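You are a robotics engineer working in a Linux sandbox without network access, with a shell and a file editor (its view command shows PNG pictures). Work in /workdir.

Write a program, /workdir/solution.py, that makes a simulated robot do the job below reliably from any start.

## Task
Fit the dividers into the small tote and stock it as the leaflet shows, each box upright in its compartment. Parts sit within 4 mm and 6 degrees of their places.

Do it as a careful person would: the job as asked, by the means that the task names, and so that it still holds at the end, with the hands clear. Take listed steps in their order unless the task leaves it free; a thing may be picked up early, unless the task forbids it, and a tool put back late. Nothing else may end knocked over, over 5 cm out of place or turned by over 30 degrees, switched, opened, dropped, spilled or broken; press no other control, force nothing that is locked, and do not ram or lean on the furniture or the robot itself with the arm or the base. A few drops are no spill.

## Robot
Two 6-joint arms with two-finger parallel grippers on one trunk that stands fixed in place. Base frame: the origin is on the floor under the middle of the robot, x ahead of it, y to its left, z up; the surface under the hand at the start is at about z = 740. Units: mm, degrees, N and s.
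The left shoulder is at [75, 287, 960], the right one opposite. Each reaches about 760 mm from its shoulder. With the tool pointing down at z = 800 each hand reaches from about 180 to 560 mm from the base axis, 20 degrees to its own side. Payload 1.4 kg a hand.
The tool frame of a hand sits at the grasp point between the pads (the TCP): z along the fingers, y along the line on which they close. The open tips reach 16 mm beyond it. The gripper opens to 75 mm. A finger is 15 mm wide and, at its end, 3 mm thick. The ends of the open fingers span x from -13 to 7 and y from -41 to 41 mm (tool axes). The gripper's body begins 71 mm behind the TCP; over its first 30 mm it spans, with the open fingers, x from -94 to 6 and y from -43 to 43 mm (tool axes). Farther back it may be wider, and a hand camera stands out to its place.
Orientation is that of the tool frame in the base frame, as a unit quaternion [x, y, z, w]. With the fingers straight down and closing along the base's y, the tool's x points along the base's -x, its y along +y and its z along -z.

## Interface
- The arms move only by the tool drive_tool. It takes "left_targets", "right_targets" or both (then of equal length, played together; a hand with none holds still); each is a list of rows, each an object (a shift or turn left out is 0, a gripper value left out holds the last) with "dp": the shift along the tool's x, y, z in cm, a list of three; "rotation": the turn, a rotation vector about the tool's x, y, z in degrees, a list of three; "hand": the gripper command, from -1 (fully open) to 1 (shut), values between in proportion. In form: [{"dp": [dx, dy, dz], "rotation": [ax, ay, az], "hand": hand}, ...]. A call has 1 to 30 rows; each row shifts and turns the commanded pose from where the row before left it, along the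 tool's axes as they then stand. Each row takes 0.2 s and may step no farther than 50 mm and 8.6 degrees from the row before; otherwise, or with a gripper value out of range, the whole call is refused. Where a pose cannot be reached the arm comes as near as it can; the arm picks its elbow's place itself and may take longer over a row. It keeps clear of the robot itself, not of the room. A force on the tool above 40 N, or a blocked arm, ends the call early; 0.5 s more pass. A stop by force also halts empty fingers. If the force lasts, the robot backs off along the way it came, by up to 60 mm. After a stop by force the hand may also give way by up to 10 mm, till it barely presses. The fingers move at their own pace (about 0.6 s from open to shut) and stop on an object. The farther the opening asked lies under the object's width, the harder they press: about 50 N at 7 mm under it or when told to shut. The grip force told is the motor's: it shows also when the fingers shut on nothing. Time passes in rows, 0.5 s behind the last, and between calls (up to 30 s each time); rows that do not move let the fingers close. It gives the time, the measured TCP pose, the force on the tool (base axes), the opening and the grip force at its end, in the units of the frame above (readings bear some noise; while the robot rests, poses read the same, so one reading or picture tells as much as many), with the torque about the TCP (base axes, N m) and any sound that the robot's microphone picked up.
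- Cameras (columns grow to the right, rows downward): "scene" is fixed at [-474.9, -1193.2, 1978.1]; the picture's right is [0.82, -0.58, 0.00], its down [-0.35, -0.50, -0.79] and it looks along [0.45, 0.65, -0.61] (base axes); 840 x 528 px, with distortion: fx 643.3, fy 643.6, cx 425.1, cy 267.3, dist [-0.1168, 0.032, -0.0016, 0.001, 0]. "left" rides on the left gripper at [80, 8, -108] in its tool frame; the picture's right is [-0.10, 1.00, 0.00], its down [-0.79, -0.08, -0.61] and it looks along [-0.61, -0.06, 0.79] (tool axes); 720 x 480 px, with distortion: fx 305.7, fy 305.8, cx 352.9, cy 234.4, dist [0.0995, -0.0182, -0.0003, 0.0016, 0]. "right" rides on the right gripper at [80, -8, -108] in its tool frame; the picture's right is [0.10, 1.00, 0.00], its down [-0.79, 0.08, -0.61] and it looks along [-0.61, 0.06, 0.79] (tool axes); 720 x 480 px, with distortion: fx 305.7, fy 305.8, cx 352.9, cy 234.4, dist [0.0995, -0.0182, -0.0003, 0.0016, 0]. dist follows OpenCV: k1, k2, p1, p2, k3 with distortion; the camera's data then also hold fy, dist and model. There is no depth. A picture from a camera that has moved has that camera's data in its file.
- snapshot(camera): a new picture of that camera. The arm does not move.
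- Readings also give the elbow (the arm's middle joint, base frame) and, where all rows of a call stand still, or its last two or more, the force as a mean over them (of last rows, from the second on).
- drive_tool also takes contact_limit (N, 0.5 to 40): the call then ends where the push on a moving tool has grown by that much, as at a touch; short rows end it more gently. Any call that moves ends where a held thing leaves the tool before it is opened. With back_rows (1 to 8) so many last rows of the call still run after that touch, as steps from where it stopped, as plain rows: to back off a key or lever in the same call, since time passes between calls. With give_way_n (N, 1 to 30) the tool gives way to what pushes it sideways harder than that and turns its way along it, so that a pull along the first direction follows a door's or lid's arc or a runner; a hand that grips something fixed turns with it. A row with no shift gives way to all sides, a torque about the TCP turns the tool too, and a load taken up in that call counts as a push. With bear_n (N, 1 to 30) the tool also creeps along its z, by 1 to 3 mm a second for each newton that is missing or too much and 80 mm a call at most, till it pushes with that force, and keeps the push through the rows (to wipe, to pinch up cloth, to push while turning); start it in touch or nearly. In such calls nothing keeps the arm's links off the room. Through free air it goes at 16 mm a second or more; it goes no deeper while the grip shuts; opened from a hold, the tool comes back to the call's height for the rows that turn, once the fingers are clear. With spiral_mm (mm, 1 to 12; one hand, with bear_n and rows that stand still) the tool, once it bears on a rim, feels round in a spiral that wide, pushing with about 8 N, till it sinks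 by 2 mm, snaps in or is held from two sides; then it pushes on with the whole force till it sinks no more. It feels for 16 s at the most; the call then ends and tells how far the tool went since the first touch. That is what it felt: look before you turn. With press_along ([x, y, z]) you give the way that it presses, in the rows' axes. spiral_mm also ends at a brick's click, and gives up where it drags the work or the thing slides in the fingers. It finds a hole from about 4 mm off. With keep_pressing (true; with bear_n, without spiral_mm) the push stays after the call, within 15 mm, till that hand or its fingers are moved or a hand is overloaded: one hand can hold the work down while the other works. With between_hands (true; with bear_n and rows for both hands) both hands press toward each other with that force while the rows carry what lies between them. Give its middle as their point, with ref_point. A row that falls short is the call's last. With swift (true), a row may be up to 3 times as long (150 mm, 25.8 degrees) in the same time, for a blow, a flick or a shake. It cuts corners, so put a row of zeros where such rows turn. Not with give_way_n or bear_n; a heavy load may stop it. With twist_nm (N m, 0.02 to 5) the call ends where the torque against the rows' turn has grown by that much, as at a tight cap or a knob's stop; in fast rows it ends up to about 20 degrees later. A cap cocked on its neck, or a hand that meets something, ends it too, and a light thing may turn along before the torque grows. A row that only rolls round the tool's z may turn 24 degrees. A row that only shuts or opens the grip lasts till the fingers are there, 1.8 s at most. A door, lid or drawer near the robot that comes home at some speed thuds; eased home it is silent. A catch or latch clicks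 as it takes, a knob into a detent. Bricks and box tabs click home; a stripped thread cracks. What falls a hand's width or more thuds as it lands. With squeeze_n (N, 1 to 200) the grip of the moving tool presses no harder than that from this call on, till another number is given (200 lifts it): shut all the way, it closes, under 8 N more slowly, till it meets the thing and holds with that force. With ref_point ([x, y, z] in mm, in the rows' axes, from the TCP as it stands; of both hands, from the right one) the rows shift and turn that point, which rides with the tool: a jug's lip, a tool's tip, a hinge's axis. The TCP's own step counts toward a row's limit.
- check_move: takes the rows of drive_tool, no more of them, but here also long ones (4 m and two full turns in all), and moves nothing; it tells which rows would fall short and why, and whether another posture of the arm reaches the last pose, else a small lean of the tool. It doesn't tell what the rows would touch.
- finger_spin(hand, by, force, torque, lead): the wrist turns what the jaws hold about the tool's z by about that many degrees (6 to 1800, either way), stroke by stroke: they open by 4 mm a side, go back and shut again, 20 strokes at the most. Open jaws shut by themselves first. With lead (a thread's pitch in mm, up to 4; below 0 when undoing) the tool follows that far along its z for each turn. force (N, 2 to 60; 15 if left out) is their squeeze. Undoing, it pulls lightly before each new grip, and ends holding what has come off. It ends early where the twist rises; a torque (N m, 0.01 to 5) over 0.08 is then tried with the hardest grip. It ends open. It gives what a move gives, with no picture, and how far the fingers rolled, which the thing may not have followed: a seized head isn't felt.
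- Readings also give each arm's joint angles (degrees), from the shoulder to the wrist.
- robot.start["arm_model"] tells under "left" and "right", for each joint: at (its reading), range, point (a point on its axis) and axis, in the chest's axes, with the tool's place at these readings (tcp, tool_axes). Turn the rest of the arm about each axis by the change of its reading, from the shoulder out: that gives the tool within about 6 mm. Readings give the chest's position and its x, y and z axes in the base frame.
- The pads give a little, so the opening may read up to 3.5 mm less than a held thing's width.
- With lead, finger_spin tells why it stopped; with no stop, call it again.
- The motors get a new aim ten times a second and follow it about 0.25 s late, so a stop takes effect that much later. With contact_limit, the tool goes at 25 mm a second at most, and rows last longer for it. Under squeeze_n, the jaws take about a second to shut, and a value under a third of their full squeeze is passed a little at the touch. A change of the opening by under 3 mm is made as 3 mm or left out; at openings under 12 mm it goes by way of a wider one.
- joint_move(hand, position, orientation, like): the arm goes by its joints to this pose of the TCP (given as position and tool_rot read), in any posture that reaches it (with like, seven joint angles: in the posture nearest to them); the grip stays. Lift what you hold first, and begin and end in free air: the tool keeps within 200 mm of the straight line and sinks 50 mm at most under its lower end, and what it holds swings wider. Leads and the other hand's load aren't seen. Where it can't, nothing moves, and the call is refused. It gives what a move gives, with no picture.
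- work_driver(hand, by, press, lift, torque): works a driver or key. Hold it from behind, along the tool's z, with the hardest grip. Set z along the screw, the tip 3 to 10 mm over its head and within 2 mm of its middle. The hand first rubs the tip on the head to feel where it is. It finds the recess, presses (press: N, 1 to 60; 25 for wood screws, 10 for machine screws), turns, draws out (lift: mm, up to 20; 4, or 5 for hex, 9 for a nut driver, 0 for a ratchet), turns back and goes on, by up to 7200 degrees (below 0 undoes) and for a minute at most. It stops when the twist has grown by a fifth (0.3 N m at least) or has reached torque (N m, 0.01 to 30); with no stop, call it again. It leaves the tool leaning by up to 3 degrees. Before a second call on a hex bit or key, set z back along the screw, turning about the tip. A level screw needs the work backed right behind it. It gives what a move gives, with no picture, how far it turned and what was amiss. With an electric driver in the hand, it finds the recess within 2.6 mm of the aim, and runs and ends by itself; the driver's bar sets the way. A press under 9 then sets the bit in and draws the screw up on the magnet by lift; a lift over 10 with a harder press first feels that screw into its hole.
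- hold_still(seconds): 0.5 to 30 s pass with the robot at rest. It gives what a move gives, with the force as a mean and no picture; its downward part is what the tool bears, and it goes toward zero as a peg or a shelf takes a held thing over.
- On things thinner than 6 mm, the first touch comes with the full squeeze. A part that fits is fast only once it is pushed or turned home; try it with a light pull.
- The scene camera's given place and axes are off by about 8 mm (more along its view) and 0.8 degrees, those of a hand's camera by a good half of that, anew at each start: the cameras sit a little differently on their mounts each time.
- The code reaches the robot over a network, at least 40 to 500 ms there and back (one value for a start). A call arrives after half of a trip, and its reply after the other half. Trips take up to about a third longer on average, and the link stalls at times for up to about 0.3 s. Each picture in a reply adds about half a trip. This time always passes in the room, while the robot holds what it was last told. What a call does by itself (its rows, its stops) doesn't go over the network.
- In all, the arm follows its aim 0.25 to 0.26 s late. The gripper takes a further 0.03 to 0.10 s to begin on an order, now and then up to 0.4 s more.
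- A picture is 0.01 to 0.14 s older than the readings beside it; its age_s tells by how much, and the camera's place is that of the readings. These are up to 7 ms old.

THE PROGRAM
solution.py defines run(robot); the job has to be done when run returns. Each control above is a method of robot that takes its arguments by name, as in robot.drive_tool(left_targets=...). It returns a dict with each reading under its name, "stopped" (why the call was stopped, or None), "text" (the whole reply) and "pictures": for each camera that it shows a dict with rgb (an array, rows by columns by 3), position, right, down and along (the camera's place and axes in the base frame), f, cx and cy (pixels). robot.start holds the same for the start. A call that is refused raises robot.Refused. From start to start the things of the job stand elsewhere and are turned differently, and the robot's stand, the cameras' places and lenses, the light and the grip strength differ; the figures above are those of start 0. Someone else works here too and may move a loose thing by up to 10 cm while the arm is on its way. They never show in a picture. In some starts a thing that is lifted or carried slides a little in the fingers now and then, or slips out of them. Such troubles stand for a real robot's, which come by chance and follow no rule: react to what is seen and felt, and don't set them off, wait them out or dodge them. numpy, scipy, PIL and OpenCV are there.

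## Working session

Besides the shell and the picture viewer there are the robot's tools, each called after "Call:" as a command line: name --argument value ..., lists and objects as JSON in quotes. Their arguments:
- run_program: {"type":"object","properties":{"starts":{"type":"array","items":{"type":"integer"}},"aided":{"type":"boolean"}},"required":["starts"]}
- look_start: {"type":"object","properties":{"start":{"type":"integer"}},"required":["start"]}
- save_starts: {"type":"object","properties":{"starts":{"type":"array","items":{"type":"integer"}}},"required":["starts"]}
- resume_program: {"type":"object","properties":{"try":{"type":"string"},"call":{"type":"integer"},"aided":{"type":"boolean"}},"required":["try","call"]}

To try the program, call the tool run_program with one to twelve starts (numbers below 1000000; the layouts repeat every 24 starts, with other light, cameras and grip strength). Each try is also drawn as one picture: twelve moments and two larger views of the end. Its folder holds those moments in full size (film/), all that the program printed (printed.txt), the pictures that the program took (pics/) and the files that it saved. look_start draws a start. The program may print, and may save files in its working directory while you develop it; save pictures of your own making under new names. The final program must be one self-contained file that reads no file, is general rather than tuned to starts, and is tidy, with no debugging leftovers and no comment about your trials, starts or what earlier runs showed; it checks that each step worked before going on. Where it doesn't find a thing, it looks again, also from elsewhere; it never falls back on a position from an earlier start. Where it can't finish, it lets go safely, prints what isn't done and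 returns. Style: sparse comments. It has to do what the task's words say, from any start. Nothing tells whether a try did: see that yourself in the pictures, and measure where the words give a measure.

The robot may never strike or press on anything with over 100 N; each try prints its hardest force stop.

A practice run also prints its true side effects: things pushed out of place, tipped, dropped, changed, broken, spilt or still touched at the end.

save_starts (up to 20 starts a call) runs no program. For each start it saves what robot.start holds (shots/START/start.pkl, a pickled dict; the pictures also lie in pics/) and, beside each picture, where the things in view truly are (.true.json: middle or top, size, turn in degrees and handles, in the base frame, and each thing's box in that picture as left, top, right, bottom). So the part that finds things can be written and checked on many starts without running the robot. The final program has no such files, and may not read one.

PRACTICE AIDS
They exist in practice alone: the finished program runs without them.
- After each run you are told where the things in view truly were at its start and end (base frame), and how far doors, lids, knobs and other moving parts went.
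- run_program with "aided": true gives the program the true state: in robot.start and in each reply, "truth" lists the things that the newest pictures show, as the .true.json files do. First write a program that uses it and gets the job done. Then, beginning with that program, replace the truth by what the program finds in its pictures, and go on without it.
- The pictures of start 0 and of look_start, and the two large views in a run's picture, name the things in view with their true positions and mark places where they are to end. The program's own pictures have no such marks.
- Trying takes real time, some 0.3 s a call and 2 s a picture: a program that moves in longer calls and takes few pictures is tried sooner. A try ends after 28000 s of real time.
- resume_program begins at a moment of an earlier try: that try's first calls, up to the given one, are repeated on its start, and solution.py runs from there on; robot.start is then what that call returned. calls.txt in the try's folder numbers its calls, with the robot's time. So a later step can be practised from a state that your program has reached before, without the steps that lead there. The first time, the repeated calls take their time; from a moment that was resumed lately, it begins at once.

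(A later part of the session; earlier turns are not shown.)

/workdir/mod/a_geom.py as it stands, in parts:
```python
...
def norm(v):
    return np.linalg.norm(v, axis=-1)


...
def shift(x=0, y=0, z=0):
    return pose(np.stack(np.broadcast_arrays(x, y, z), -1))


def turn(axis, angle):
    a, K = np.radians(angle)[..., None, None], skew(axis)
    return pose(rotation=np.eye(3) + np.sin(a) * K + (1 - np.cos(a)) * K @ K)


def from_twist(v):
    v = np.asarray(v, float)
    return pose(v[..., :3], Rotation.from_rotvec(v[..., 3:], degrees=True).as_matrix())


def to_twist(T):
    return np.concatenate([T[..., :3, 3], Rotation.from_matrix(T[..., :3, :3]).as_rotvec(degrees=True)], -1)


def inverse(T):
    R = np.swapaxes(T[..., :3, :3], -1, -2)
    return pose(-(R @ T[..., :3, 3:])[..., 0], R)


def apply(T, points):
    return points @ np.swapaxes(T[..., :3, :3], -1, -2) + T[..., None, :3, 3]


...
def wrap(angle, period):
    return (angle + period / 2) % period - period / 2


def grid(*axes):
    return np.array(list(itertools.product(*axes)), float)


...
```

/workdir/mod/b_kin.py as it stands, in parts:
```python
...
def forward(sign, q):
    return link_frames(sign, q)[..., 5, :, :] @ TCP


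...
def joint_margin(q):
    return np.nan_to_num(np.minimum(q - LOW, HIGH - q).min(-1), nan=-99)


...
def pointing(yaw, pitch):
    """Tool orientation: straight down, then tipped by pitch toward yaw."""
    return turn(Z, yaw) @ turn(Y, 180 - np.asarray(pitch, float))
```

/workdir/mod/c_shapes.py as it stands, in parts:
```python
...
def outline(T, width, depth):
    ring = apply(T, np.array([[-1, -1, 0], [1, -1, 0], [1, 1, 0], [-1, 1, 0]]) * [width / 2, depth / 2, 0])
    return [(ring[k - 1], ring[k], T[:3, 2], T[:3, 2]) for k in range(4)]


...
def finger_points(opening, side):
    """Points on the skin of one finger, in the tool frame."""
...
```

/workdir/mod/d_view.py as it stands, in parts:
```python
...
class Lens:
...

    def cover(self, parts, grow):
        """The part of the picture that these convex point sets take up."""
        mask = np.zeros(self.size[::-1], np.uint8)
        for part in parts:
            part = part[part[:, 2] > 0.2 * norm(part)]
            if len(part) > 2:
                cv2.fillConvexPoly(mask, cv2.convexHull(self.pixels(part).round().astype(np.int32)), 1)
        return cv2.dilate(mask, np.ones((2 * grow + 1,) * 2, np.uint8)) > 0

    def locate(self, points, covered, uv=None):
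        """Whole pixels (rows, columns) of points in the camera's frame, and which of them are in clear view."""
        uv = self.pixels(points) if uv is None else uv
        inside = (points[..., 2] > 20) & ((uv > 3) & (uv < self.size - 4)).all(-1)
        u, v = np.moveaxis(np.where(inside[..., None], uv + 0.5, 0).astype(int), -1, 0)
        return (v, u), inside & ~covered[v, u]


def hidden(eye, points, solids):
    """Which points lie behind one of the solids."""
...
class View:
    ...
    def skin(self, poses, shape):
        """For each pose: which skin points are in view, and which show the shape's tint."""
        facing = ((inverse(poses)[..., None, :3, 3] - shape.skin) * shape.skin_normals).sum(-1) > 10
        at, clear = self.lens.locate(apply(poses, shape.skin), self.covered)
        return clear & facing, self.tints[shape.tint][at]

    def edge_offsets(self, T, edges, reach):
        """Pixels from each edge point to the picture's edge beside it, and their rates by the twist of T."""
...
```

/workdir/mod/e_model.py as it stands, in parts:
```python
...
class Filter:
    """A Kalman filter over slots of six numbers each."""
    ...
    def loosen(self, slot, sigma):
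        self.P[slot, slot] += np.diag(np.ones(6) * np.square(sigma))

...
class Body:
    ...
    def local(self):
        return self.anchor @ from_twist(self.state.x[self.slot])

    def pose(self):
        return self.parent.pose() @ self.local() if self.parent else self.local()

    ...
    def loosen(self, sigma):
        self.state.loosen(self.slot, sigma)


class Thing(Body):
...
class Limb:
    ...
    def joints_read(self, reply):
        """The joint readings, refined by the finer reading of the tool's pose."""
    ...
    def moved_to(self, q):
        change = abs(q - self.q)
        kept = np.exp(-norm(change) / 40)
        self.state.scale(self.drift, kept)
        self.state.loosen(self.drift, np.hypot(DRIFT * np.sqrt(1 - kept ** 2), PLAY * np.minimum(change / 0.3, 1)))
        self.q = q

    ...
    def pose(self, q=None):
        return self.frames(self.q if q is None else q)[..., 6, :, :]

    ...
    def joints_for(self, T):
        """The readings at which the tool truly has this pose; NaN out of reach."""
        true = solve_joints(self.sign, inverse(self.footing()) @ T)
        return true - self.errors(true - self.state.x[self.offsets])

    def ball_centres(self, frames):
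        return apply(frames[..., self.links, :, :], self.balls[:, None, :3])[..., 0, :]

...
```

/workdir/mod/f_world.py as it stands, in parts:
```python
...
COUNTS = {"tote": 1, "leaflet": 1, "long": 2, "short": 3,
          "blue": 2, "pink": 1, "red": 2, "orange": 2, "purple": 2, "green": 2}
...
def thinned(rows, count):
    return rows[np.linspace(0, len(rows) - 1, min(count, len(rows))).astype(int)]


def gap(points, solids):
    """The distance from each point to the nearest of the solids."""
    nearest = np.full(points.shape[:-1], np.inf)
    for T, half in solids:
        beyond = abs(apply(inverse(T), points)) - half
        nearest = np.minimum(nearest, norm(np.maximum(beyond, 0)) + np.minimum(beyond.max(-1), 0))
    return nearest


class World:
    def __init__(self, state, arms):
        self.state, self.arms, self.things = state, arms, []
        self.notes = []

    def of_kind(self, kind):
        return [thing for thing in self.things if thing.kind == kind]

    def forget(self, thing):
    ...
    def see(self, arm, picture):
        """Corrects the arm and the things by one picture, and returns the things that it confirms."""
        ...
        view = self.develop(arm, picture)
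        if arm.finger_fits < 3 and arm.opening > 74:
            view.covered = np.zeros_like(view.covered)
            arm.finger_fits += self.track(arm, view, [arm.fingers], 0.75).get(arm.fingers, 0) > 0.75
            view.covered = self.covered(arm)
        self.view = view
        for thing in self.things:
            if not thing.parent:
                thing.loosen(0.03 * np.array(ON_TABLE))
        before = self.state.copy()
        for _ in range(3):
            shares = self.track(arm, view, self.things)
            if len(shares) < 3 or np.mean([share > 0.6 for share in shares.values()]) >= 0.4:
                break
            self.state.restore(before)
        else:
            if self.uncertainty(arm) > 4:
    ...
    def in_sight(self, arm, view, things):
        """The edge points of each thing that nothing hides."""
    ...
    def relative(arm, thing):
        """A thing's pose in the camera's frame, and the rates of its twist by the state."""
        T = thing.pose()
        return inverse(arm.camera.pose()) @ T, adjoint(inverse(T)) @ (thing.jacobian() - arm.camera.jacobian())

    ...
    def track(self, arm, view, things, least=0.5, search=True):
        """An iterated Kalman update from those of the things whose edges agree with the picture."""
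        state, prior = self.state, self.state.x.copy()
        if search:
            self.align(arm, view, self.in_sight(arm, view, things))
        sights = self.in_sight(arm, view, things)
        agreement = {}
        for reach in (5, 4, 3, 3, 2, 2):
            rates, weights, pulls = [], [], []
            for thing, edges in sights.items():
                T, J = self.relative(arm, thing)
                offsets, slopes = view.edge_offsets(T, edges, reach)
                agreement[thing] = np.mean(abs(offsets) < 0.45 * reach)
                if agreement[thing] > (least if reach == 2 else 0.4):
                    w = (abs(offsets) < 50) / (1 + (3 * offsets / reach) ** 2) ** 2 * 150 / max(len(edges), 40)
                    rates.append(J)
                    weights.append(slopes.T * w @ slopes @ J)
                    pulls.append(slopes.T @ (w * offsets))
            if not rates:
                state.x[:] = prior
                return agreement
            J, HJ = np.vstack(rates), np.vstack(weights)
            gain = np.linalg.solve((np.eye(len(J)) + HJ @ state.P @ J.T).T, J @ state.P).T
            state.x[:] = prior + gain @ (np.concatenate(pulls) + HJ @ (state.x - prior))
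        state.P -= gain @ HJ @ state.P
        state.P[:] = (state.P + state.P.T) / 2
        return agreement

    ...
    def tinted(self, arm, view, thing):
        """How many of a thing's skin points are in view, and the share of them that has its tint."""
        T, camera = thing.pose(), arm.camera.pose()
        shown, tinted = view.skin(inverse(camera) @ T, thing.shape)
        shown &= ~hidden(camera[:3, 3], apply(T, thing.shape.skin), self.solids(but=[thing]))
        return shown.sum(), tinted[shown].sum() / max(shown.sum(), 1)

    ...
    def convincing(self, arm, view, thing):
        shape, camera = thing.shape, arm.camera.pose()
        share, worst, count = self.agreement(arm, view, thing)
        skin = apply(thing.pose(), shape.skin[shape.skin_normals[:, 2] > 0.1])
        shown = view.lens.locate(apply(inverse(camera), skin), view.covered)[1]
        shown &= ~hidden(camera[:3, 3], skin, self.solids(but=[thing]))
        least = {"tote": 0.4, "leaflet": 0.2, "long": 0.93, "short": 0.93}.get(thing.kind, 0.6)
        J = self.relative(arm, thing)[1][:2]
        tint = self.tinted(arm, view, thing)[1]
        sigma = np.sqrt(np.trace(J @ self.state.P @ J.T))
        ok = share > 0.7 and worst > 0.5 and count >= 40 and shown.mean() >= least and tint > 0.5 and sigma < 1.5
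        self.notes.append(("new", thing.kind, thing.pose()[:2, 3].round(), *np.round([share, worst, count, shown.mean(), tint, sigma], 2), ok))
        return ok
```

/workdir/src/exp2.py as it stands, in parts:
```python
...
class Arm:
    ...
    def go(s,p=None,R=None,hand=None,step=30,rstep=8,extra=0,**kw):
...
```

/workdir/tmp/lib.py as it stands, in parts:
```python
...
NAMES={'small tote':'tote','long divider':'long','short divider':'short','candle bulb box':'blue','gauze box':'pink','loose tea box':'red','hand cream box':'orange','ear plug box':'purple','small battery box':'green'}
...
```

View /workdir/tmp/a.png

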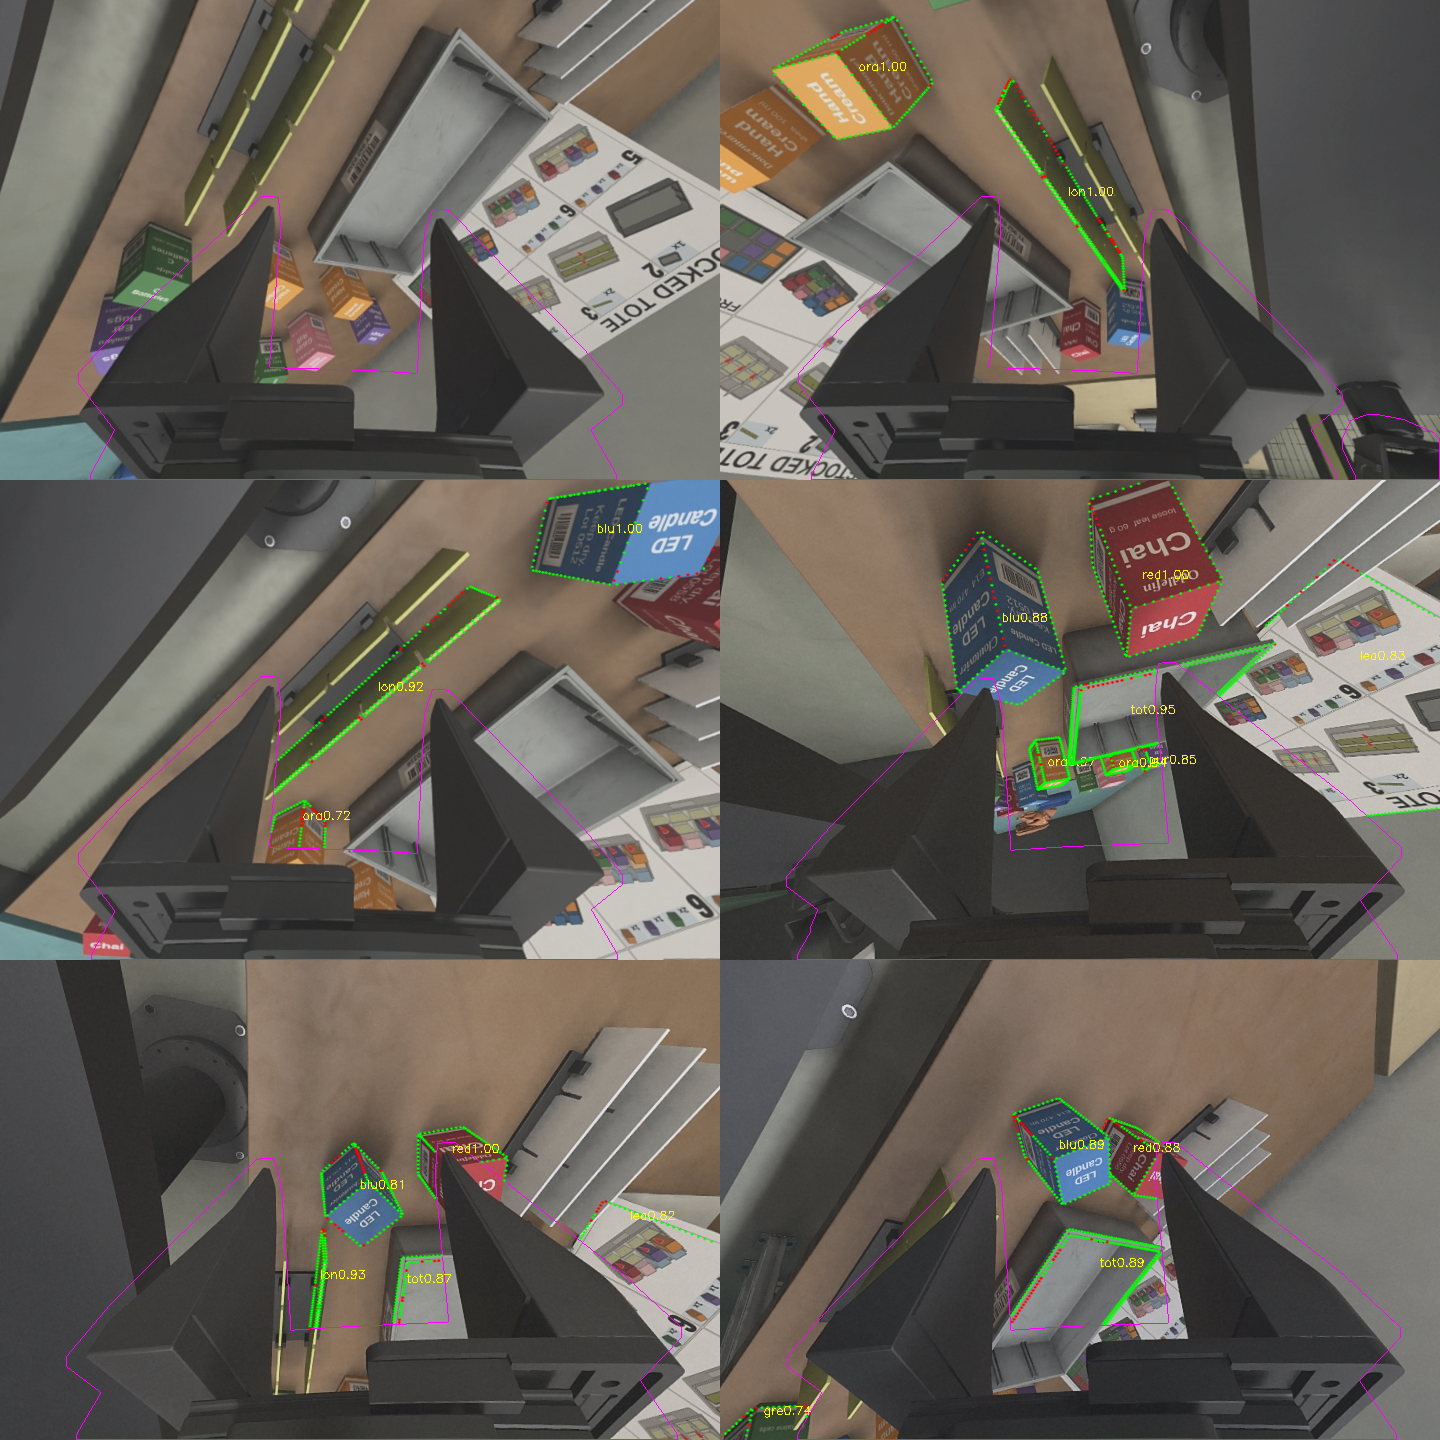

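```bash
cd /workdir/mod && python - <<'E'
s=open('f_world.py').read()
s=s.replace('''                    w = (abs(offsets) < 50) / (1 + (3 * offsets / reach) ** 2) ** 2 * 150 / max(len(edges), 40)
''','''                    trust = 100 / max(len(edges), 40) * min(1, 300 / norm(T[:3, 3])) ** 2
                    w = trust * (abs(offsets) < 50) / (1 + (3 * offsets / reach) ** 2) ** 2
''')
s=s.replace("thing.loosen(0.03 * np.array(ON_TABLE))","thing.loosen(np.array([0.08, 0.08, 0, 0, 0, 3 / thing.shape.half.max()]))")
s=s.replace('''        J = self.relative(arm, thing)[1][:2]
        tint = self.tinted(arm, view, thing)[1]
        sigma = np.sqrt(np.trace(J @ self.state.P @ J.T))
        ok = share > 0.7 and worst > 0.5 and count >= 40 and shown.mean() >= least and tint > 0.5 and sigma < 1.5
''','''        tint = self.tinted(arm, view, thing)[1]
        sigma = 99
        if share > 0.7 and worst > 0.5 and count >= 40 and tint > 0.5:
            offsets, slopes = view.edge_offsets(self.relative(arm, thing)[0], self.in_sight(arm, view, [thing])[thing], 2)
            slopes = slopes[abs(offsets) < 0.9][:, [0, 1, 5]]
            sigma = np.sqrt(np.trace(np.linalg.inv(slopes.T @ slopes + 1e-3 * np.eye(3))[:2, :2]))
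            self.leads.append((thing.kind, thing.pose()))
        ok = shown.mean() >= least and sigma < 1.5
''')
s=s.replace("        self.notes = []","        self.notes = []\n        self.leads, self.stands = [], []")
open('f_world.py','w').write(s)
E
cat > g_arm.py <<'E'
# ---------------------------------------------------------------- moving

DITHER = np.outer([1.6, -1.6, 1.3, -1.1, 0.9, -0.7, 0.4, 0], FRICTION * [1, 1, -1, 1, 1, 1])
PARKED = np.array([-35, -12, 105, 70, 90, 0.0])
TRUNK = [(shift(30, 0, 860), np.array([92, 405, 36])), (shift(0, 0, 1200), np.array([50, 50, 500]))]


class Mishap(Exception):
    """A step did not go as planned; the job takes stock and goes on."""


class Arm(Limb):
    def __init__(self, robot, state, side):
        super().__init__(state, side, robot.start)
        self.robot = robot
        self.aim, self.bias = self.q, np.zeros(6)
        self.reply = robot.start

    def read(self, reply):
        self.reply = reply
        self.moved_to(self.joints_read(reply))
        self.opening = reply[self.side + "_opening"]

    def send(self, rows, **options):
        for k in range(0, len(rows), 30):
            self.read(self.robot.drive_tool(**{self.side + "_targets": rows[k:k + 30]}, **options))
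            if self.reply["stopped"]:
                self.aim, self.bias = self.q, np.zeros(6)
                self.in_step = False
                raise Mishap(f"{self.side} arm stopped: {self.reply['stopped']}")

    def drive(self, waypoints, speed=40):
        """Goes through joint waypoints, in rows of at most speed mm."""
        path = [self.aim]
        for q in waypoints:
            way = forward(self.sign, np.linspace(path[-1], q, 9))
            steps = to_twist(inverse(way[:-1]) @ way[1:])
            count = 8 * max(norm(steps[:, :3]).max() / speed, norm(steps[:, 3:]).max() / min(speed / 5, 8))
            path += list(np.linspace(path[-1], q, 1 + max(1, int(np.ceil(count))))[1:])
        poses = forward(self.sign, np.array(path))
        self.aim = path[-1]
        self.send([{"dp": (step[:3] / 10).tolist(), "rotation": step[3:].tolist()}
                   for step in to_twist(inverse(poses[:-1]) @ poses[1:])])

    def resync(self):
        """Makes the commanded pose known again."""
        T = forward(self.sign, self.q)
        self.aim = self.q
        self.read(self.robot.joint_move(hand=self.side, position=T[:3, 3].tolist(),
                                        orientation=Rotation.from_matrix(T[:3, :3]).as_quat().tolist(),
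                                        like=np.insert(self.q, 2, 0).tolist()))
        self.in_step = True

    def set_opening(self, opening, **options):
        self.send([{"hand": float(np.clip(1 - opening / 37.5, -1, 1))}, {}], **options)

    def reach(self, T):
        q = self.joints_for(T)
        if np.min(joint_margin(q)) < -1:
            raise Mishap(f"out of the {self.side} arm's reach")
        return q

    def glide(self, T, speed=15):
        """Goes in a straight line, leading each joint by its friction, and comes to rest there."""
        start = self.pose()
        twist = to_twist(inverse(start) @ T)
        count = int(np.ceil(max(norm(twist[:3]) / speed, norm(twist[3:]) * 5 / speed, 1)))
        line = self.reach(start @ from_twist(np.linspace(0, 1, count + 1)[:, None] * twist))
        lead = FRICTION * np.clip(np.diff(line, axis=0) / 0.2, -1, 1) * 0.8
        self.drive([*(line[1:] + lead + self.bias), *(line[-1] + self.bias + DITHER)])
        self.bias += 0.4 * np.clip(line[-1] - self.q, -FRICTION, FRICTION)

    def settle(self, T):
        """Shakes the joints free of their friction at a pose nearby."""
        q = self.reach(T)
        self.drive(q + self.bias + DITHER)
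        self.bias += 0.4 * np.clip(q - self.q, -FRICTION, FRICTION)
        self.bias = np.clip(self.bias, -2 * FRICTION, 2 * FRICTION)

    def clearance(self, q, solids, opening=None, load=None, between=(), other=None):
        """The room in mm around the arm at each row of joints; the fingers may touch the solids between them."""
        frames = self.frames(np.atleast_2d(q))
        centres, radii = self.ball_centres(frames), self.balls[:, 3] + np.where(self.links < 3, 10, 4)
        opening = self.opening if opening is None else opening
        points = [finger_points(opening, side) for side in (-1, 1)] + ([] if load is None else [load])
        points = apply(frames[:, 6], np.vstack(points))
        room = np.minimum(np.minimum(gap(centres, [*solids, *between]), centres[..., 2] - TABLE) - radii,
                          gap(centres, TRUNK) - np.where(self.links > 2, radii, -99)).min(1)
        room = np.minimum(room, np.minimum(gap(points, [*solids, *TRUNK]), points[..., 2] - TABLE).min(1))
        if other:
            theirs = other.frames(other.q)
            rivals = np.vstack([other.ball_centres(theirs), apply(theirs[6], other.slight_parts())])
            sizes = np.concatenate([other.balls[:, 3], np.full(len(rivals) - len(other.balls), 8)])
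            room = np.minimum(room, (norm(centres[:, :, None] - rivals) - sizes - radii[:, None]).min((1, 2)) - 15)
            room = np.minimum(room, (norm(points[:, ::3, None] - rivals) - sizes).min((1, 2)) - 15)
        return room

    def load(self):
        return apply(self.held.local(), thinned(self.held.shape.edges[:, 0], 90)) if self.held else None

    def slight_parts(self):
        parts = [finger_points(self.opening, side)[::4] for side in (-1, 1)]
        return np.vstack(parts + [self.load()[::2]] if self.held else parts)

    def route(self, goal, solids, other):
        """Joint waypoints that keep the arm and its load clear on the way to the goal."""
        def room(q):
            return self.clearance(q, solids, load=self.load(), other=other)

        ends = np.array([self.q, goal])
        tools, rooms = self.pose(ends), room(ends)

        def free(a, b):
            way = np.linspace(a, b, 2 + int(abs(b - a).max() / 3))
            off = norm(self.pose(way)[:, None, :3, 3] - tools[:, :3, 3])
            return (room(way) >= np.minimum((rooms - 3 + 0.15 * off).min(1), 22)).all()

        if free(self.q, goal):
            return [goal]
        for attempt in range(150):
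            inward = self.stand.anchor[:3, 3] - tools[:, :3, 3]
            raised = pose(inward * [1, 1, 0] * RNG.uniform(0, min(0.02 * attempt, 0.5), (2, 1))
                          + Z * RNG.uniform(20, 60 + 3 * attempt, (2, 1)))
            vias = self.joints_for(raised @ tools) + RNG.normal(size=(2, 6)) * max(attempt - 30, 0) / 6
            if joint_margin(vias).min() > 3 and free(self.q, vias[0]) and free(vias[1], goal):
                middle = vias.mean(0) + (PARKED - vias.mean(0)) * [0, 1, 1, 0, 0, 0] * RNG.uniform(0.2, 1)
                if free(*vias):
                    return [*vias, goal]
                if free(vias[0], middle) and free(middle, vias[1]):
                    return [vias[0], middle, vias[1], goal]
        raise Mishap(f"no free way for the {self.side} arm")


E
cat > h_job.py <<'E'
# ---------------------------------------------------------------- the job

class Cell:
    """Both arms at the table: going places and looking."""

    def __init__(self, robot):
        self.robot, state = robot, Filter(46)
        self.arms = [Arm(robot, state, side) for side in ("right", "left")]
        self.world = World(state, self.arms)
        self.surveyed = False

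    def other(self, arm):
        return self.arms[arm is self.arms[0]]

    def obstacles(self, but=()):
        solids = self.world.solids(but=[*but, *(arm.held for arm in self.arms)]) + self.world.stands
        if not self.surveyed:
            solids.append((shift(520, 0, TABLE), np.array([400, 800, 130])))
        if not self.world.of_kind("leaflet"):
            solids.append((shift(800, 0, TABLE), np.array([200, 380, 280])))
        return solids

    def travel(self, arm, goal):
        arm.bias = arm.bias * 0.5
        arm.drive(arm.route(goal, self.obstacles(), self.other(arm)), 28 if arm.held else 42)

    def park(self, arm):
        if abs(arm.aim - PARKED).max() > 1:
            self.travel(arm, PARKED)

    def look(self, arm):
        return self.world.see(arm, self.robot.snapshot(camera=arm.side)["pictures"][arm.side])

    def viewpoint(self, arm, targets, worth, ranges, count=2500):
        """Joints from which the camera has the best view; worth(eyes, visible) rates each candidate."""
        azimuth, slant = RNG.uniform(-180, 180, count), RNG.uniform(5, 60, count)
        aims = targets[RNG.integers(len(targets), size=(count, 3))]
        aims = np.where(RNG.random((count, 1)) < 0.5, aims.mean(1), aims[:, 0])
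        cameras = (pose(aims) @ turn(Z, azimuth) @ turn(X, 180 + slant) @ shift(z=-RNG.uniform(*ranges, count))
                   @ turn(Z, RNG.normal(0, 20, count)) @ turn(X, -RNG.uniform(15, 30, count)))
        joints = arm.joints_for(cameras @ inverse(arm.camera.local()))
        reached = joint_margin(joints) > 8
        joints, cameras, other = joints[reached], cameras[reached], self.other(arm)
        eyes = cameras[:, :3, 3]
        visible = arm.lens.locate(apply(inverse(cameras), targets), arm.lens.cover(arm.outline(arm.camera)[:3], 14, rim=16))[1]
        visible &= ~hidden(eyes, targets, self.world.solids())
        frames, sight = other.frames(other.q), targets - eyes[:, None]
        for centre, radius in zip(other.ball_centres(frames), other.balls[:, 3]):
            along = np.clip((sight * (centre - eyes[:, None])).sum(-1) / (sight ** 2).sum(-1), 0, 1)
            visible &= norm(eyes[:, None] + along[..., None] * sight - centre) > radius + 5
        rating = worth(eyes, visible) * (1 - abs(joints - arm.q).max(1) / 900)
        for best in np.array_split(np.argsort(-rating), 1 + len(rating) // 25):
            roomy = arm.clearance(joints[best], self.obstacles(), load=arm.load(), other=other) > 25
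            if roomy.any():
                return joints[best[roomy][0]], rating[best[roomy][0]], visible[best[roomy][0]]
        return arm.q, 0, np.zeros(len(targets), bool)

    def inspect(self, points, arms=None, ranges=(170, 400)):
        """Looks at these points, all in one picture if it can, with the arm that sees them best."""
        def worth(eyes, visible):
            return visible.mean(1) ** 4 * (1 - norm(eyes - points.mean(0)) / 1200)

        options = [(*self.viewpoint(arm, points, worth, ranges), arm) for arm in arms or self.arms]
        q, _, _, arm = max(options, key=lambda option: option[1])
        self.travel(arm, q)
        return self.look(arm)

    def missing(self):
        return [kind for kind, count in COUNTS.items() if len(self.world.of_kind(kind)) < count]

    def survey(self):
        """Looks over the table until everything has been seen."""
        spots = grid(range(180, 830, 45), range(-680, 580, 45), [830])
        unseen = np.ones(len(spots))
        for turn_number in range(30):
            arm = self.arms[turn_number // 4 % 2]
            if turn_number >= 8 and not self.missing():
                break
            self.park(self.other(arm))
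            leads = [lead for lead in self.world.leads if lead[0] in self.missing()]
            if turn_number >= 8 and turn_number % 2 and leads:
                kind, T = leads[RNG.integers(len(leads))]
                self.inspect(apply(T, 1.15 * SHAPES[kind].skin[SHAPES[kind].skin_normals[:, 2] > 0.1]), ranges=(220, 450))
                continue

            def worth(eyes, visible):
                return (visible * (norm(spots - eyes[:, None]) < 480)) @ unseen

            q, _, visible = self.viewpoint(arm, spots, worth, (260, 420))
            self.travel(arm, q)
            self.look(arm)
            unseen[visible & (norm(spots - arm.camera.pose()[:3, 3]) < 480)] *= 0.3
        self.surveyed = not self.missing()


E
python - <<'E'
s=open('/workdir/mod/d_view.py').read()
s=s.replace('''    def cover(self, parts, grow):
        """The part of the picture that these convex point sets take up."""
        mask = np.zeros(self.size[::-1], np.uint8)
''','''    def cover(self, parts, grow, rim=0):
        """The part of the picture that these convex point sets take up, and a rim around the picture."""
        mask = np.zeros(self.size[::-1], np.uint8)
        mask[[0, -1]] = mask[:, [0, -1]] = rim > 0
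''')
open('/workdir/mod/d_view.py','w').write(s)
E
cd /workdir; cat > tmp/t4.py <<'E'
exec(open('/workdir/tmp/lib.py').read())
class R: pass
r=R();r.start=pickle.load(open('shots/5/start.pkl','rb'))
c=Cell(r);a=c.arms[0]
for arm in c.arms:
    t=time.time();ag=c.world.see(arm,r.start['pictures'][arm.side]);print(time.time()-t,[(k.kind,round(v,2)) for k,v in ag.items()],arm.finger_fits)
spots = grid(range(180, 830, 45), range(-680, 580, 45), [830]);unseen=np.ones(len(spots))
for k in range(8):
    a=c.arms[k//4];o=c.other(a);o.q=PARKED
    t=time.time();q,w,vis=c.viewpoint(a,spots,lambda eyes,visible:(visible*(norm(spots-eyes[:,None])<480))@unseen,(260,420));t1=time.time()
    ro=a.route(q,c.obstacles(),o);a.q=q;unseen[vis&(norm(spots-a.camera.pose()[:3,3])<480)]*=.3
    print(q,w,a.pose()[:3,3],a.pose()[:3,2],len(ro),round(t1-t,2),round(time.time()-t1,2))
print((unseen.reshape(15,-1)[::-1,::-1]*9).astype(int));print(forward(1,PARKED)[:3,3])
E
OMP_NUM_THREADS=1 python tmp/t4.py
```

```text
1.8779959678649902 [('purple', 1), ('green', 1), ('orange', 1), ('red', 1)] 1
2.212315797805786 [('orange', np.float64(0.78)), ('blue', 1), ('green', 1), ('orange', 1), ('red', 1), ('tote', 1), ('long', 1)] 1
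[ 69.46  37.2   81.16  72.9  144.22 -67.94] 81.98040605945033 [341.84  -0.33 976.12] [ 0.72 -0.4  -0.57] 1 0.35 0.03
[  14.19   -9.68  130.56   45.69  141.54 -101.  ] 74.61814790454218 [ 348.1  -388.99 1009.21] [ 0.33 -0.72 -0.61] 1 0.34 0.02
[  72.05   38.55   62.6    68.09  127.13 -109.43] 47.97195649255936 [ 335.85  118.46 1003.19] [ 0.62 -0.05 -0.79] 1 0.33 0.02
[ -18.99   24.35   67.54   76.74  112.1  -105.8 ] 38.64122154760459 [ 431.14 -534.77 1047.72] [ 0.04 -0.41 -0.91] 1 0.34 0.03
[ 29.05  28.07  74.4   67.89 133.56 -85.39] 56.26231451443061 [ 489.3   226.99 1042.16] [ 0.42  0.6  -0.68] 1 0.32 0.03
[ 43.25  46.87  57.75  70.68 135.36 -85.43] 33.81973079056918 [499.87  87.81 983.84] [ 0.52  0.53 -0.66] 1 0.34 0.02
[ 16.43  37.03  60.19  78.24 126.8  -81.46] 36.17620888730342 [ 507.37  307.29 1025.5 ] [ 0.2   0.61 -0.77] 1 0.34 0.02
[  74.49   31.15   63.41   79.7   118.98 -101.78] 27.245402037421528 [ 287.01  -76.65 1031.97] [ 0.52  0.11 -0.85] 1 0.33 0.02
[[9 9 9 2 2 2 2 2 2 2 2 2 2 2 9 9 9 9 9 9 9 9 9 9 9 9 9 9]
 [9 9 2 2 2 0 0 0 0 0 0 2 2 2 9 9 9 9 9 9 9 9 9 9 2 2 9 9]
 [9 2 2 0 0 0 0 0 0 0 0 0 2 2 2 9 9 9 9 9 9 2 2 2 2 2 2 2]
 [9 2 0 0 0 0 0 0 0 0 0 0 0 2 2 2 9 9 9 2 2 2 0 0 2 2 2 2]
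 [9 2 0 0 0 0 0 0 0 0 0 0 0 0 0 2 9 9 2 2 2 2 2 0 0 2 2 2]
 [2 0 0 0 0 0 0 0 0 0 2 2 2 2 2 0 0 2 2 2 2 2 2 2 0 0 0 2]
 [2 0 0 0 0 0 0 0 0 0 0 0 0 0 0 0 0 0 2 2 2 2 2 2 0 0 0 2]
 [2 0 0 0 0 0 0 0 0 0 0 0 0 0 0 0 0 2 2 9 2 0 0 0 0 0 0 2]
 [2 0 0 0 0 0 0 0 0 0 0 0 0 0 0 0 0 0 0 0 2 2 2 0 0 0 0 0]
 [2 0 0 0 0 0 0 0 0 0 0 0 0 0 0 0 0 0 0 0 2 0 0 0 0 0 0 0]
 [2 0 0 0 0 0 0 0 2 0 0 0 0 0 0 0 0 0 0 0 0 0 0 0 0 0 0 0]
 [2 0 0 0 0 0 0 0 2 0 0 0 0 2 0 0 0 0 0 0 0 2 2 2 0 0 0 0]
 [2 2 0 0 9 0 2 0 0 0 2 2 0 2 2 2 0 0 0 2 2 9 9 2 0 0 0 0]
 [9 2 2 0 0 0 0 9 0 2 2 2 2 2 2 9 0 2 2 2 2 9 9 0 0 0 0 0]
 [9 9 9 9 0 0 0 0 9 9 9 9 2 2 2 9 2 9 9 2 2 2 2 0 0 0 0 0]]
[ 257.49 -438.29 1022.66]
```

```bash
cd /workdir/mod && python - <<'E'
s=open('f_world.py').read()
a=s.index('def gap(');b=s.index('class World')
s=s[:a]+'''def gap(points, solids, most=100):
    """The distance from each point to the nearest of the solids, up to most."""
    flat = points.reshape(-1, 3)
    nearest, low, high = np.full(len(flat), float(most)), flat.min(0), flat.max(0)
    for T, half in solids:
        middle, extent = T[:3, 3], abs(T[:3, :3]) @ half + most
        if (low < middle + extent).all() and (high > middle - extent).all():
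            near = np.flatnonzero(flat[:, 2] < middle[2] + extent[2])
            beyond = abs((flat[near] - middle) @ T[:3, :3]) - half
            nearest[near] = np.minimum(nearest[near], norm(np.maximum(beyond, 0)) + np.minimum(beyond.max(-1), 0))
    return nearest.reshape(points.shape[:-1])


'''+s[b:]
open('f_world.py','w').write(s)
s=open('g_arm.py').read()
s=s.replace("gap(points, [*solids, *TRUNK])","gap(points, [*solids, *TRUNK], 35)")
open('g_arm.py','w').write(s)
s=open('h_job.py').read()
s=s.replace('''                return (visible * (norm(spots - eyes[:, None]) < 480)) @ unseen
''','''                return (visible * in_range(eyes)) @ unseen
''').replace('''            unseen[visible & (norm(spots - arm.camera.pose()[:3, 3]) < 480)] *= 0.3''','''            unseen[visible & in_range(arm.camera.pose()[None, :3, 3])[0]] *= 0.3''').replace('''        for turn_number in range(30):
''','''
        def in_range(eyes):
            return norm(spots - eyes[:, None]) < np.minimum(500, 1.7 * (eyes[:, 2:] - 830))

        for turn_number in range(30):
''')
open('h_job.py','w').write(s)
E
cat > i_plan.py <<'E'
# ---------------------------------------------------------------- planning

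RELAY_COST = 30


def grasps_of(kind):
    """Tool poses in a thing's frame, and what speaks against each."""
    half = SHAPES[kind].half
    if kind in BOXES:
        pitch, along = grid((-20, -10, 0, 10, 20, 30, 37, 44, 51, 58, 65), (0, -6, -12)).T
        cost = abs(along) / 3
    else:
        pitch, along = grid((-40, -30, -20, -10, 0, 10, 20, 30, 37, 44, 51, 58), np.arange(24 - half[0], half[0] - 22, 7)).T
        cost = (along / 28) ** 2
    tip = 15 * np.cos(np.radians(pitch)) + 6 * abs(np.sin(np.radians(pitch)))
    return shift(along, 0, half[2] - 22 + tip) @ pointing(0, pitch), cost + (pitch / 20) ** 2


def turns_of(kind):
    return turn(Z, np.arange(0, 360, 90 if kind in BOXES else 180))


def misfit(kind, T, goal):
    """The twist from a goal to the nearest like pose of a thing."""
    twists = to_twist(inverse(goal) @ T @ turns_of(kind))
    return twists[np.argmin(norm(twists[:, 3:]))]


def openings_of(kind):
    """How far the fingers open to take a thing and to let it go."""
    return (70, 60) if kind in BOXES else (24, 15)


class Planner(Cell):
    def strain(self, arm, thing, T, grasps, taking):
        """What it costs to have the thing at T in each grasp and each of its like turns; infinite where it cannot be."""
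        tools = T @ turns_of(thing.kind) @ grasps[:, None]
        rises = (0, 45) if taking else (0, 45, 90)
        joints = arm.joints_for(shift(z=rises) @ tools[:, :, None])
        margin = joint_margin(joints).min(-1)
        cost = np.where(margin > 3, np.maximum(14 - margin, 0) / 2, np.inf)
        able = margin > 3
        if able.any():
            room = arm.clearance(joints[able][:, :2].reshape(-1, 6), self.obstacles(but=[thing]),
                                 openings_of(thing.kind)[not taking], between=thing.solids(T))
            room = room.reshape(-1, 2).min(1)
            cost[able] += np.where(room > 1, np.maximum(7 - room, 0), np.inf)
        return cost

    def best_move(self, thing, start, goal, memo):
        """The cheapest (cost, arm, grasp) to bring a thing from one pose to another."""
        grasps, costs = grasps_of(thing.kind)
        best = (np.inf, None, None)
        for arm in self.arms:
            strains = []
            for T, taking in ((start, True), (goal, False)):
                key = (arm, thing if taking else thing.kind, T.tobytes(), taking)
                if key not in memo:
                    memo[key] = self.strain(arm, thing, T, grasps, taking)
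                strains.append(memo[key])
            total = costs + strains[0].min(1) + strains[1].min(1)
            k = np.argmin(total)
            if total[k] < best[0]:
                best = (total[k], arm, turns_of(thing.kind)[np.argmin(strains[0][k])] @ grasps[k])
        return best

    def free_spots(self, thing, near):
        """Poses on the table with room around them for a box, the nearest first."""
        spots = grid(range(220, 561, 20), range(-500, 501, 20), [TABLE + 10])
        room = gap(spots, self.obstacles(but=[thing]))
        inside = (abs(apply(inverse(self.tote.pose()), spots)[:, :2]) < self.tote.shape.half[:2]).all(1)
        spots, room = spots[(room > 48) & ~inside], room[(room > 48) & ~inside]
        spots = spots[np.argsort(norm(spots[:, :2] - near) - 3 * room + RNG.uniform(0, 120, len(spots)))]
        return shift(spots[:, 0], spots[:, 1], TABLE + thing.shape.half[2]) @ turn(Z, RNG.uniform(-45, 45, len(spots)))

    def relay(self, thing, goal, stops, memo):
        """The first of two moves that bring a thing to its goal by way of one of the stops."""
        found = []
        for stop in stops:
            second = self.best_move(thing, stop, goal, memo)[0]
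            first = self.best_move(thing, thing.pose(), stop, memo) if second < np.inf else [np.inf]
            if first[0] < np.inf:
                found.append((first[0] + second, *first[1:], stop))
            if len(found) == 6:
                break
        return min(found, key=lambda move: move[0], default=(np.inf, None, None, None))

    @property
    def tote(self):
        return self.world.of_kind("tote")[0]

    def occupant(self, slot):
        """The thing that stands in a slot, well or not."""
        kind, local = slot
        for thing in self.world.of_kind(kind):
            twist = misfit(kind, thing.pose(), self.tote.pose() @ local)
            if thing.parent not in self.arms and norm(twist[:3]) < 20 and norm(twist[3:]) < 25:
                return thing
        return None

    def plan(self, slots):
        """The next move as (arm, thing, grasp, goal), for the slot that is hardest to fill."""
        memo, moves = {}, []
        placed = [self.occupant(slot) for step in STEPS for slot in step]
        for kind in dict.fromkeys(kind for kind, _ in slots):
            goals = [self.tote.pose() @ local for name, local in slots if name == kind]
            things = [thing for thing in self.world.of_kind(kind) if thing not in placed]
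            table = [[(*self.best_move(thing, thing.pose(), goal, memo), thing, goal) for thing in things] for goal in goals]
            moves += min(([row[k] for row, k in zip(table, order)]
                          for order in itertools.permutations(range(len(things)), min(len(goals), len(things)))),
                         key=lambda chosen: sum(min(move[0], RELAY_COST) for move in chosen))
        for cost, arm, grasp, thing, goal in sorted(moves, key=lambda move: -move[0]):
            if cost > 15:
                if thing.kind in BOXES:
                    stops = self.free_spots(thing, (goal[:2, 3] + thing.pose()[:2, 3]) / 2 * [0.6, 1])[:60]
                else:
                    stops = [move[4] for move in moves if move[4] is not goal]
                relay = self.relay(thing, goal, stops, memo)
                if relay[0] + 6 < cost:
                    return relay[0], relay[1], thing, relay[2], relay[3]
            if cost < np.inf:
                return cost, arm, thing, grasp, goal
        return None


E
cd /workdir; cat > tmp/t5.py <<'E'
exec(open('/workdir/tmp/lib.py').read())
class R: pass
def setup(s,cls=None):
    r=R();r.start=pickle.load(open(f'shots/{s}/start.pkl','rb'));c=(cls or Planner)(r);w=c.world;c.surveyed=True
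    th={}
    for f in glob.glob(f'shots/{s}/pics/*.true.json'):
        for t in json.load(open(f))['things']: th[(t['name'],tuple(t['centre']))]=t
    for t in th.values():
        k=NAMES[t['name']];y=wrap(t['yaw']-90,180) if k=='tote' else t['yaw']
        w.things.append(Thing(w.state,k,None,pose(t['centre'])@turn(Z,y),0))
    w.things.append(Thing(w.state,'leaflet',None,shift(c.tote.pose()[0,3]+175,c.tote.pose()[1,3],868),0))
    for k,L in(('long',65),('short',65)):
        D=w.of_kind(k);w.stands.append((pose(np.r_[np.mean([d.pose()[:2,3] for d in D],0),751],D[0].pose()[:3,:3]),np.array([L,22*len(D),11.])))
    return c
def desc(g):
    z=g[:3,2];p=np.degrees(np.arctan2(z[:2]@(-g[:2,0])/max(norm(g[:2,0]),1e-9),-z[2]));return f"p{p:.0f}o{norm(g[:2,3]):.0f}"
if __name__=='__main__':
  for s in eval(sys.argv[1]):
    c=setup(s);out=[];t0=time.time()
    for step in STEPS:
        for it in range(9):
            slots=[sl for sl in step if not c.occupant(sl)]
            if sum(k=='green' for k,_ in slots)==1 and len(slots)==1 or not slots: break
            m=c.plan(slots)
            if m is None:
                out.append('FAIL'+str([(k,l[:2,3].round().tolist()) for k,l in slots]))
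                for k,l in slots:
                    pl=[c.occupant(sl) for st in STEPS for sl in st];f=[t for t in c.world.of_kind(k) if t not in pl]
                    if f: out.append(str(f[0].pose()[:2,3].round()));f[0].anchor=c.tote.pose()@l
                break
            cost,arm,thing,g,goal=m;thing.anchor=goal
            rel=not any(norm((c.tote.pose()@l)[:3,3]-goal[:3,3])<1 for k,l in slots)
            if cost>9 or rel: out.append(f"{thing.kind[:3]}:{arm.side[0]}{desc(g)}c{cost:.0f}{'R' if rel else ''}")
        else: out.append('LOOP')
    print(s,round(time.time()-t0),*out,flush=True)
E
export OMP_NUM_THREADS=1; (python tmp/t5.py "range(12)" > tmp/o1 2>&1 & python tmp/t5.py "range(12,24)" > tmp/o2 2>&1; wait); cat tmp/o1 tmp/o2
```

```text
0 3 red:lp44o0c10
1 4 FAIL[('short', [0.0, -74.0])] [591. 397.] blu:lp65o0c14 pin:rp44o12c14 pur:rp51o0c9 ora:lp44o0c9 ora:rp58o0c13 gre:rp58o0c13
2 4 FAIL[('short', [0.0, -74.0])] [573. 409.] blu:rp0o0c2R pin:rp44o12c15R ora:rp30o0c8R ora:rp20o0c6R pur:rp51o0c10
3 3
4 2 ora:rp44o0c10 ora:rp51o0c12
5 3
6 3
7 3 ora:rp51o0c11 ora:rp58o0c13
8 7 lon:lp-20o60c11 sho:lp44o58c11 pin:rp51o12c16 red:rp51o0c12 ora:rp58o0c14 red:rp58o0c12 gre:rp65o12c20 ora:rp51o0c11
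9 2 FAIL[('short', [0.0, -74.0])] [614. 218.] red:rp51o12c19 pur:rp51o0c9
10 3 blu:rp51o6c11 ora:rp51o6c13 ora:rp51o0c11
11 11 FAIL[('pink', [66.0, -37.0])] [ 782. -327.] gre:rp65o0c15
12 2 lon:lp37o108c19 FAIL[('short', [0.0, -74.0]), ('short', [0.0, 0.0])] [595. 188.] [638. 179.]
13 2 lon:rp58o45c13 FAIL[('short', [0.0, -74.0])] [645. 251.] red:rp58o0c12 ora:rp51o0c11
14 12 FAIL[('pink', [66.0, -37.0])] [ 712. -460.] red:rp65o0c14 ora:rp65o0c16
15 4 red:lp65o0c16
16 3 blu:rp51o6c14 ora:lp44o0c10
17 3 ora:rp51o6c13 pur:rp0o0c3R ora:rp44o0c9
18 3 blu:rp58o0c12R ora:rp51o0c11 red:lp51o0c10
19 14 blu:rp20o0c3R FAIL[('pink', [66.0, -37.0])] [ 766. -335.] red:lp58o0c12 ora:rp51o0c11
20 3 blu:rp30o0c3R ora:lp44o0c9 ora:lp44o0c9
21 3 red:lp58o0c12 ora:rp44o6c11
22 3
23 3
```

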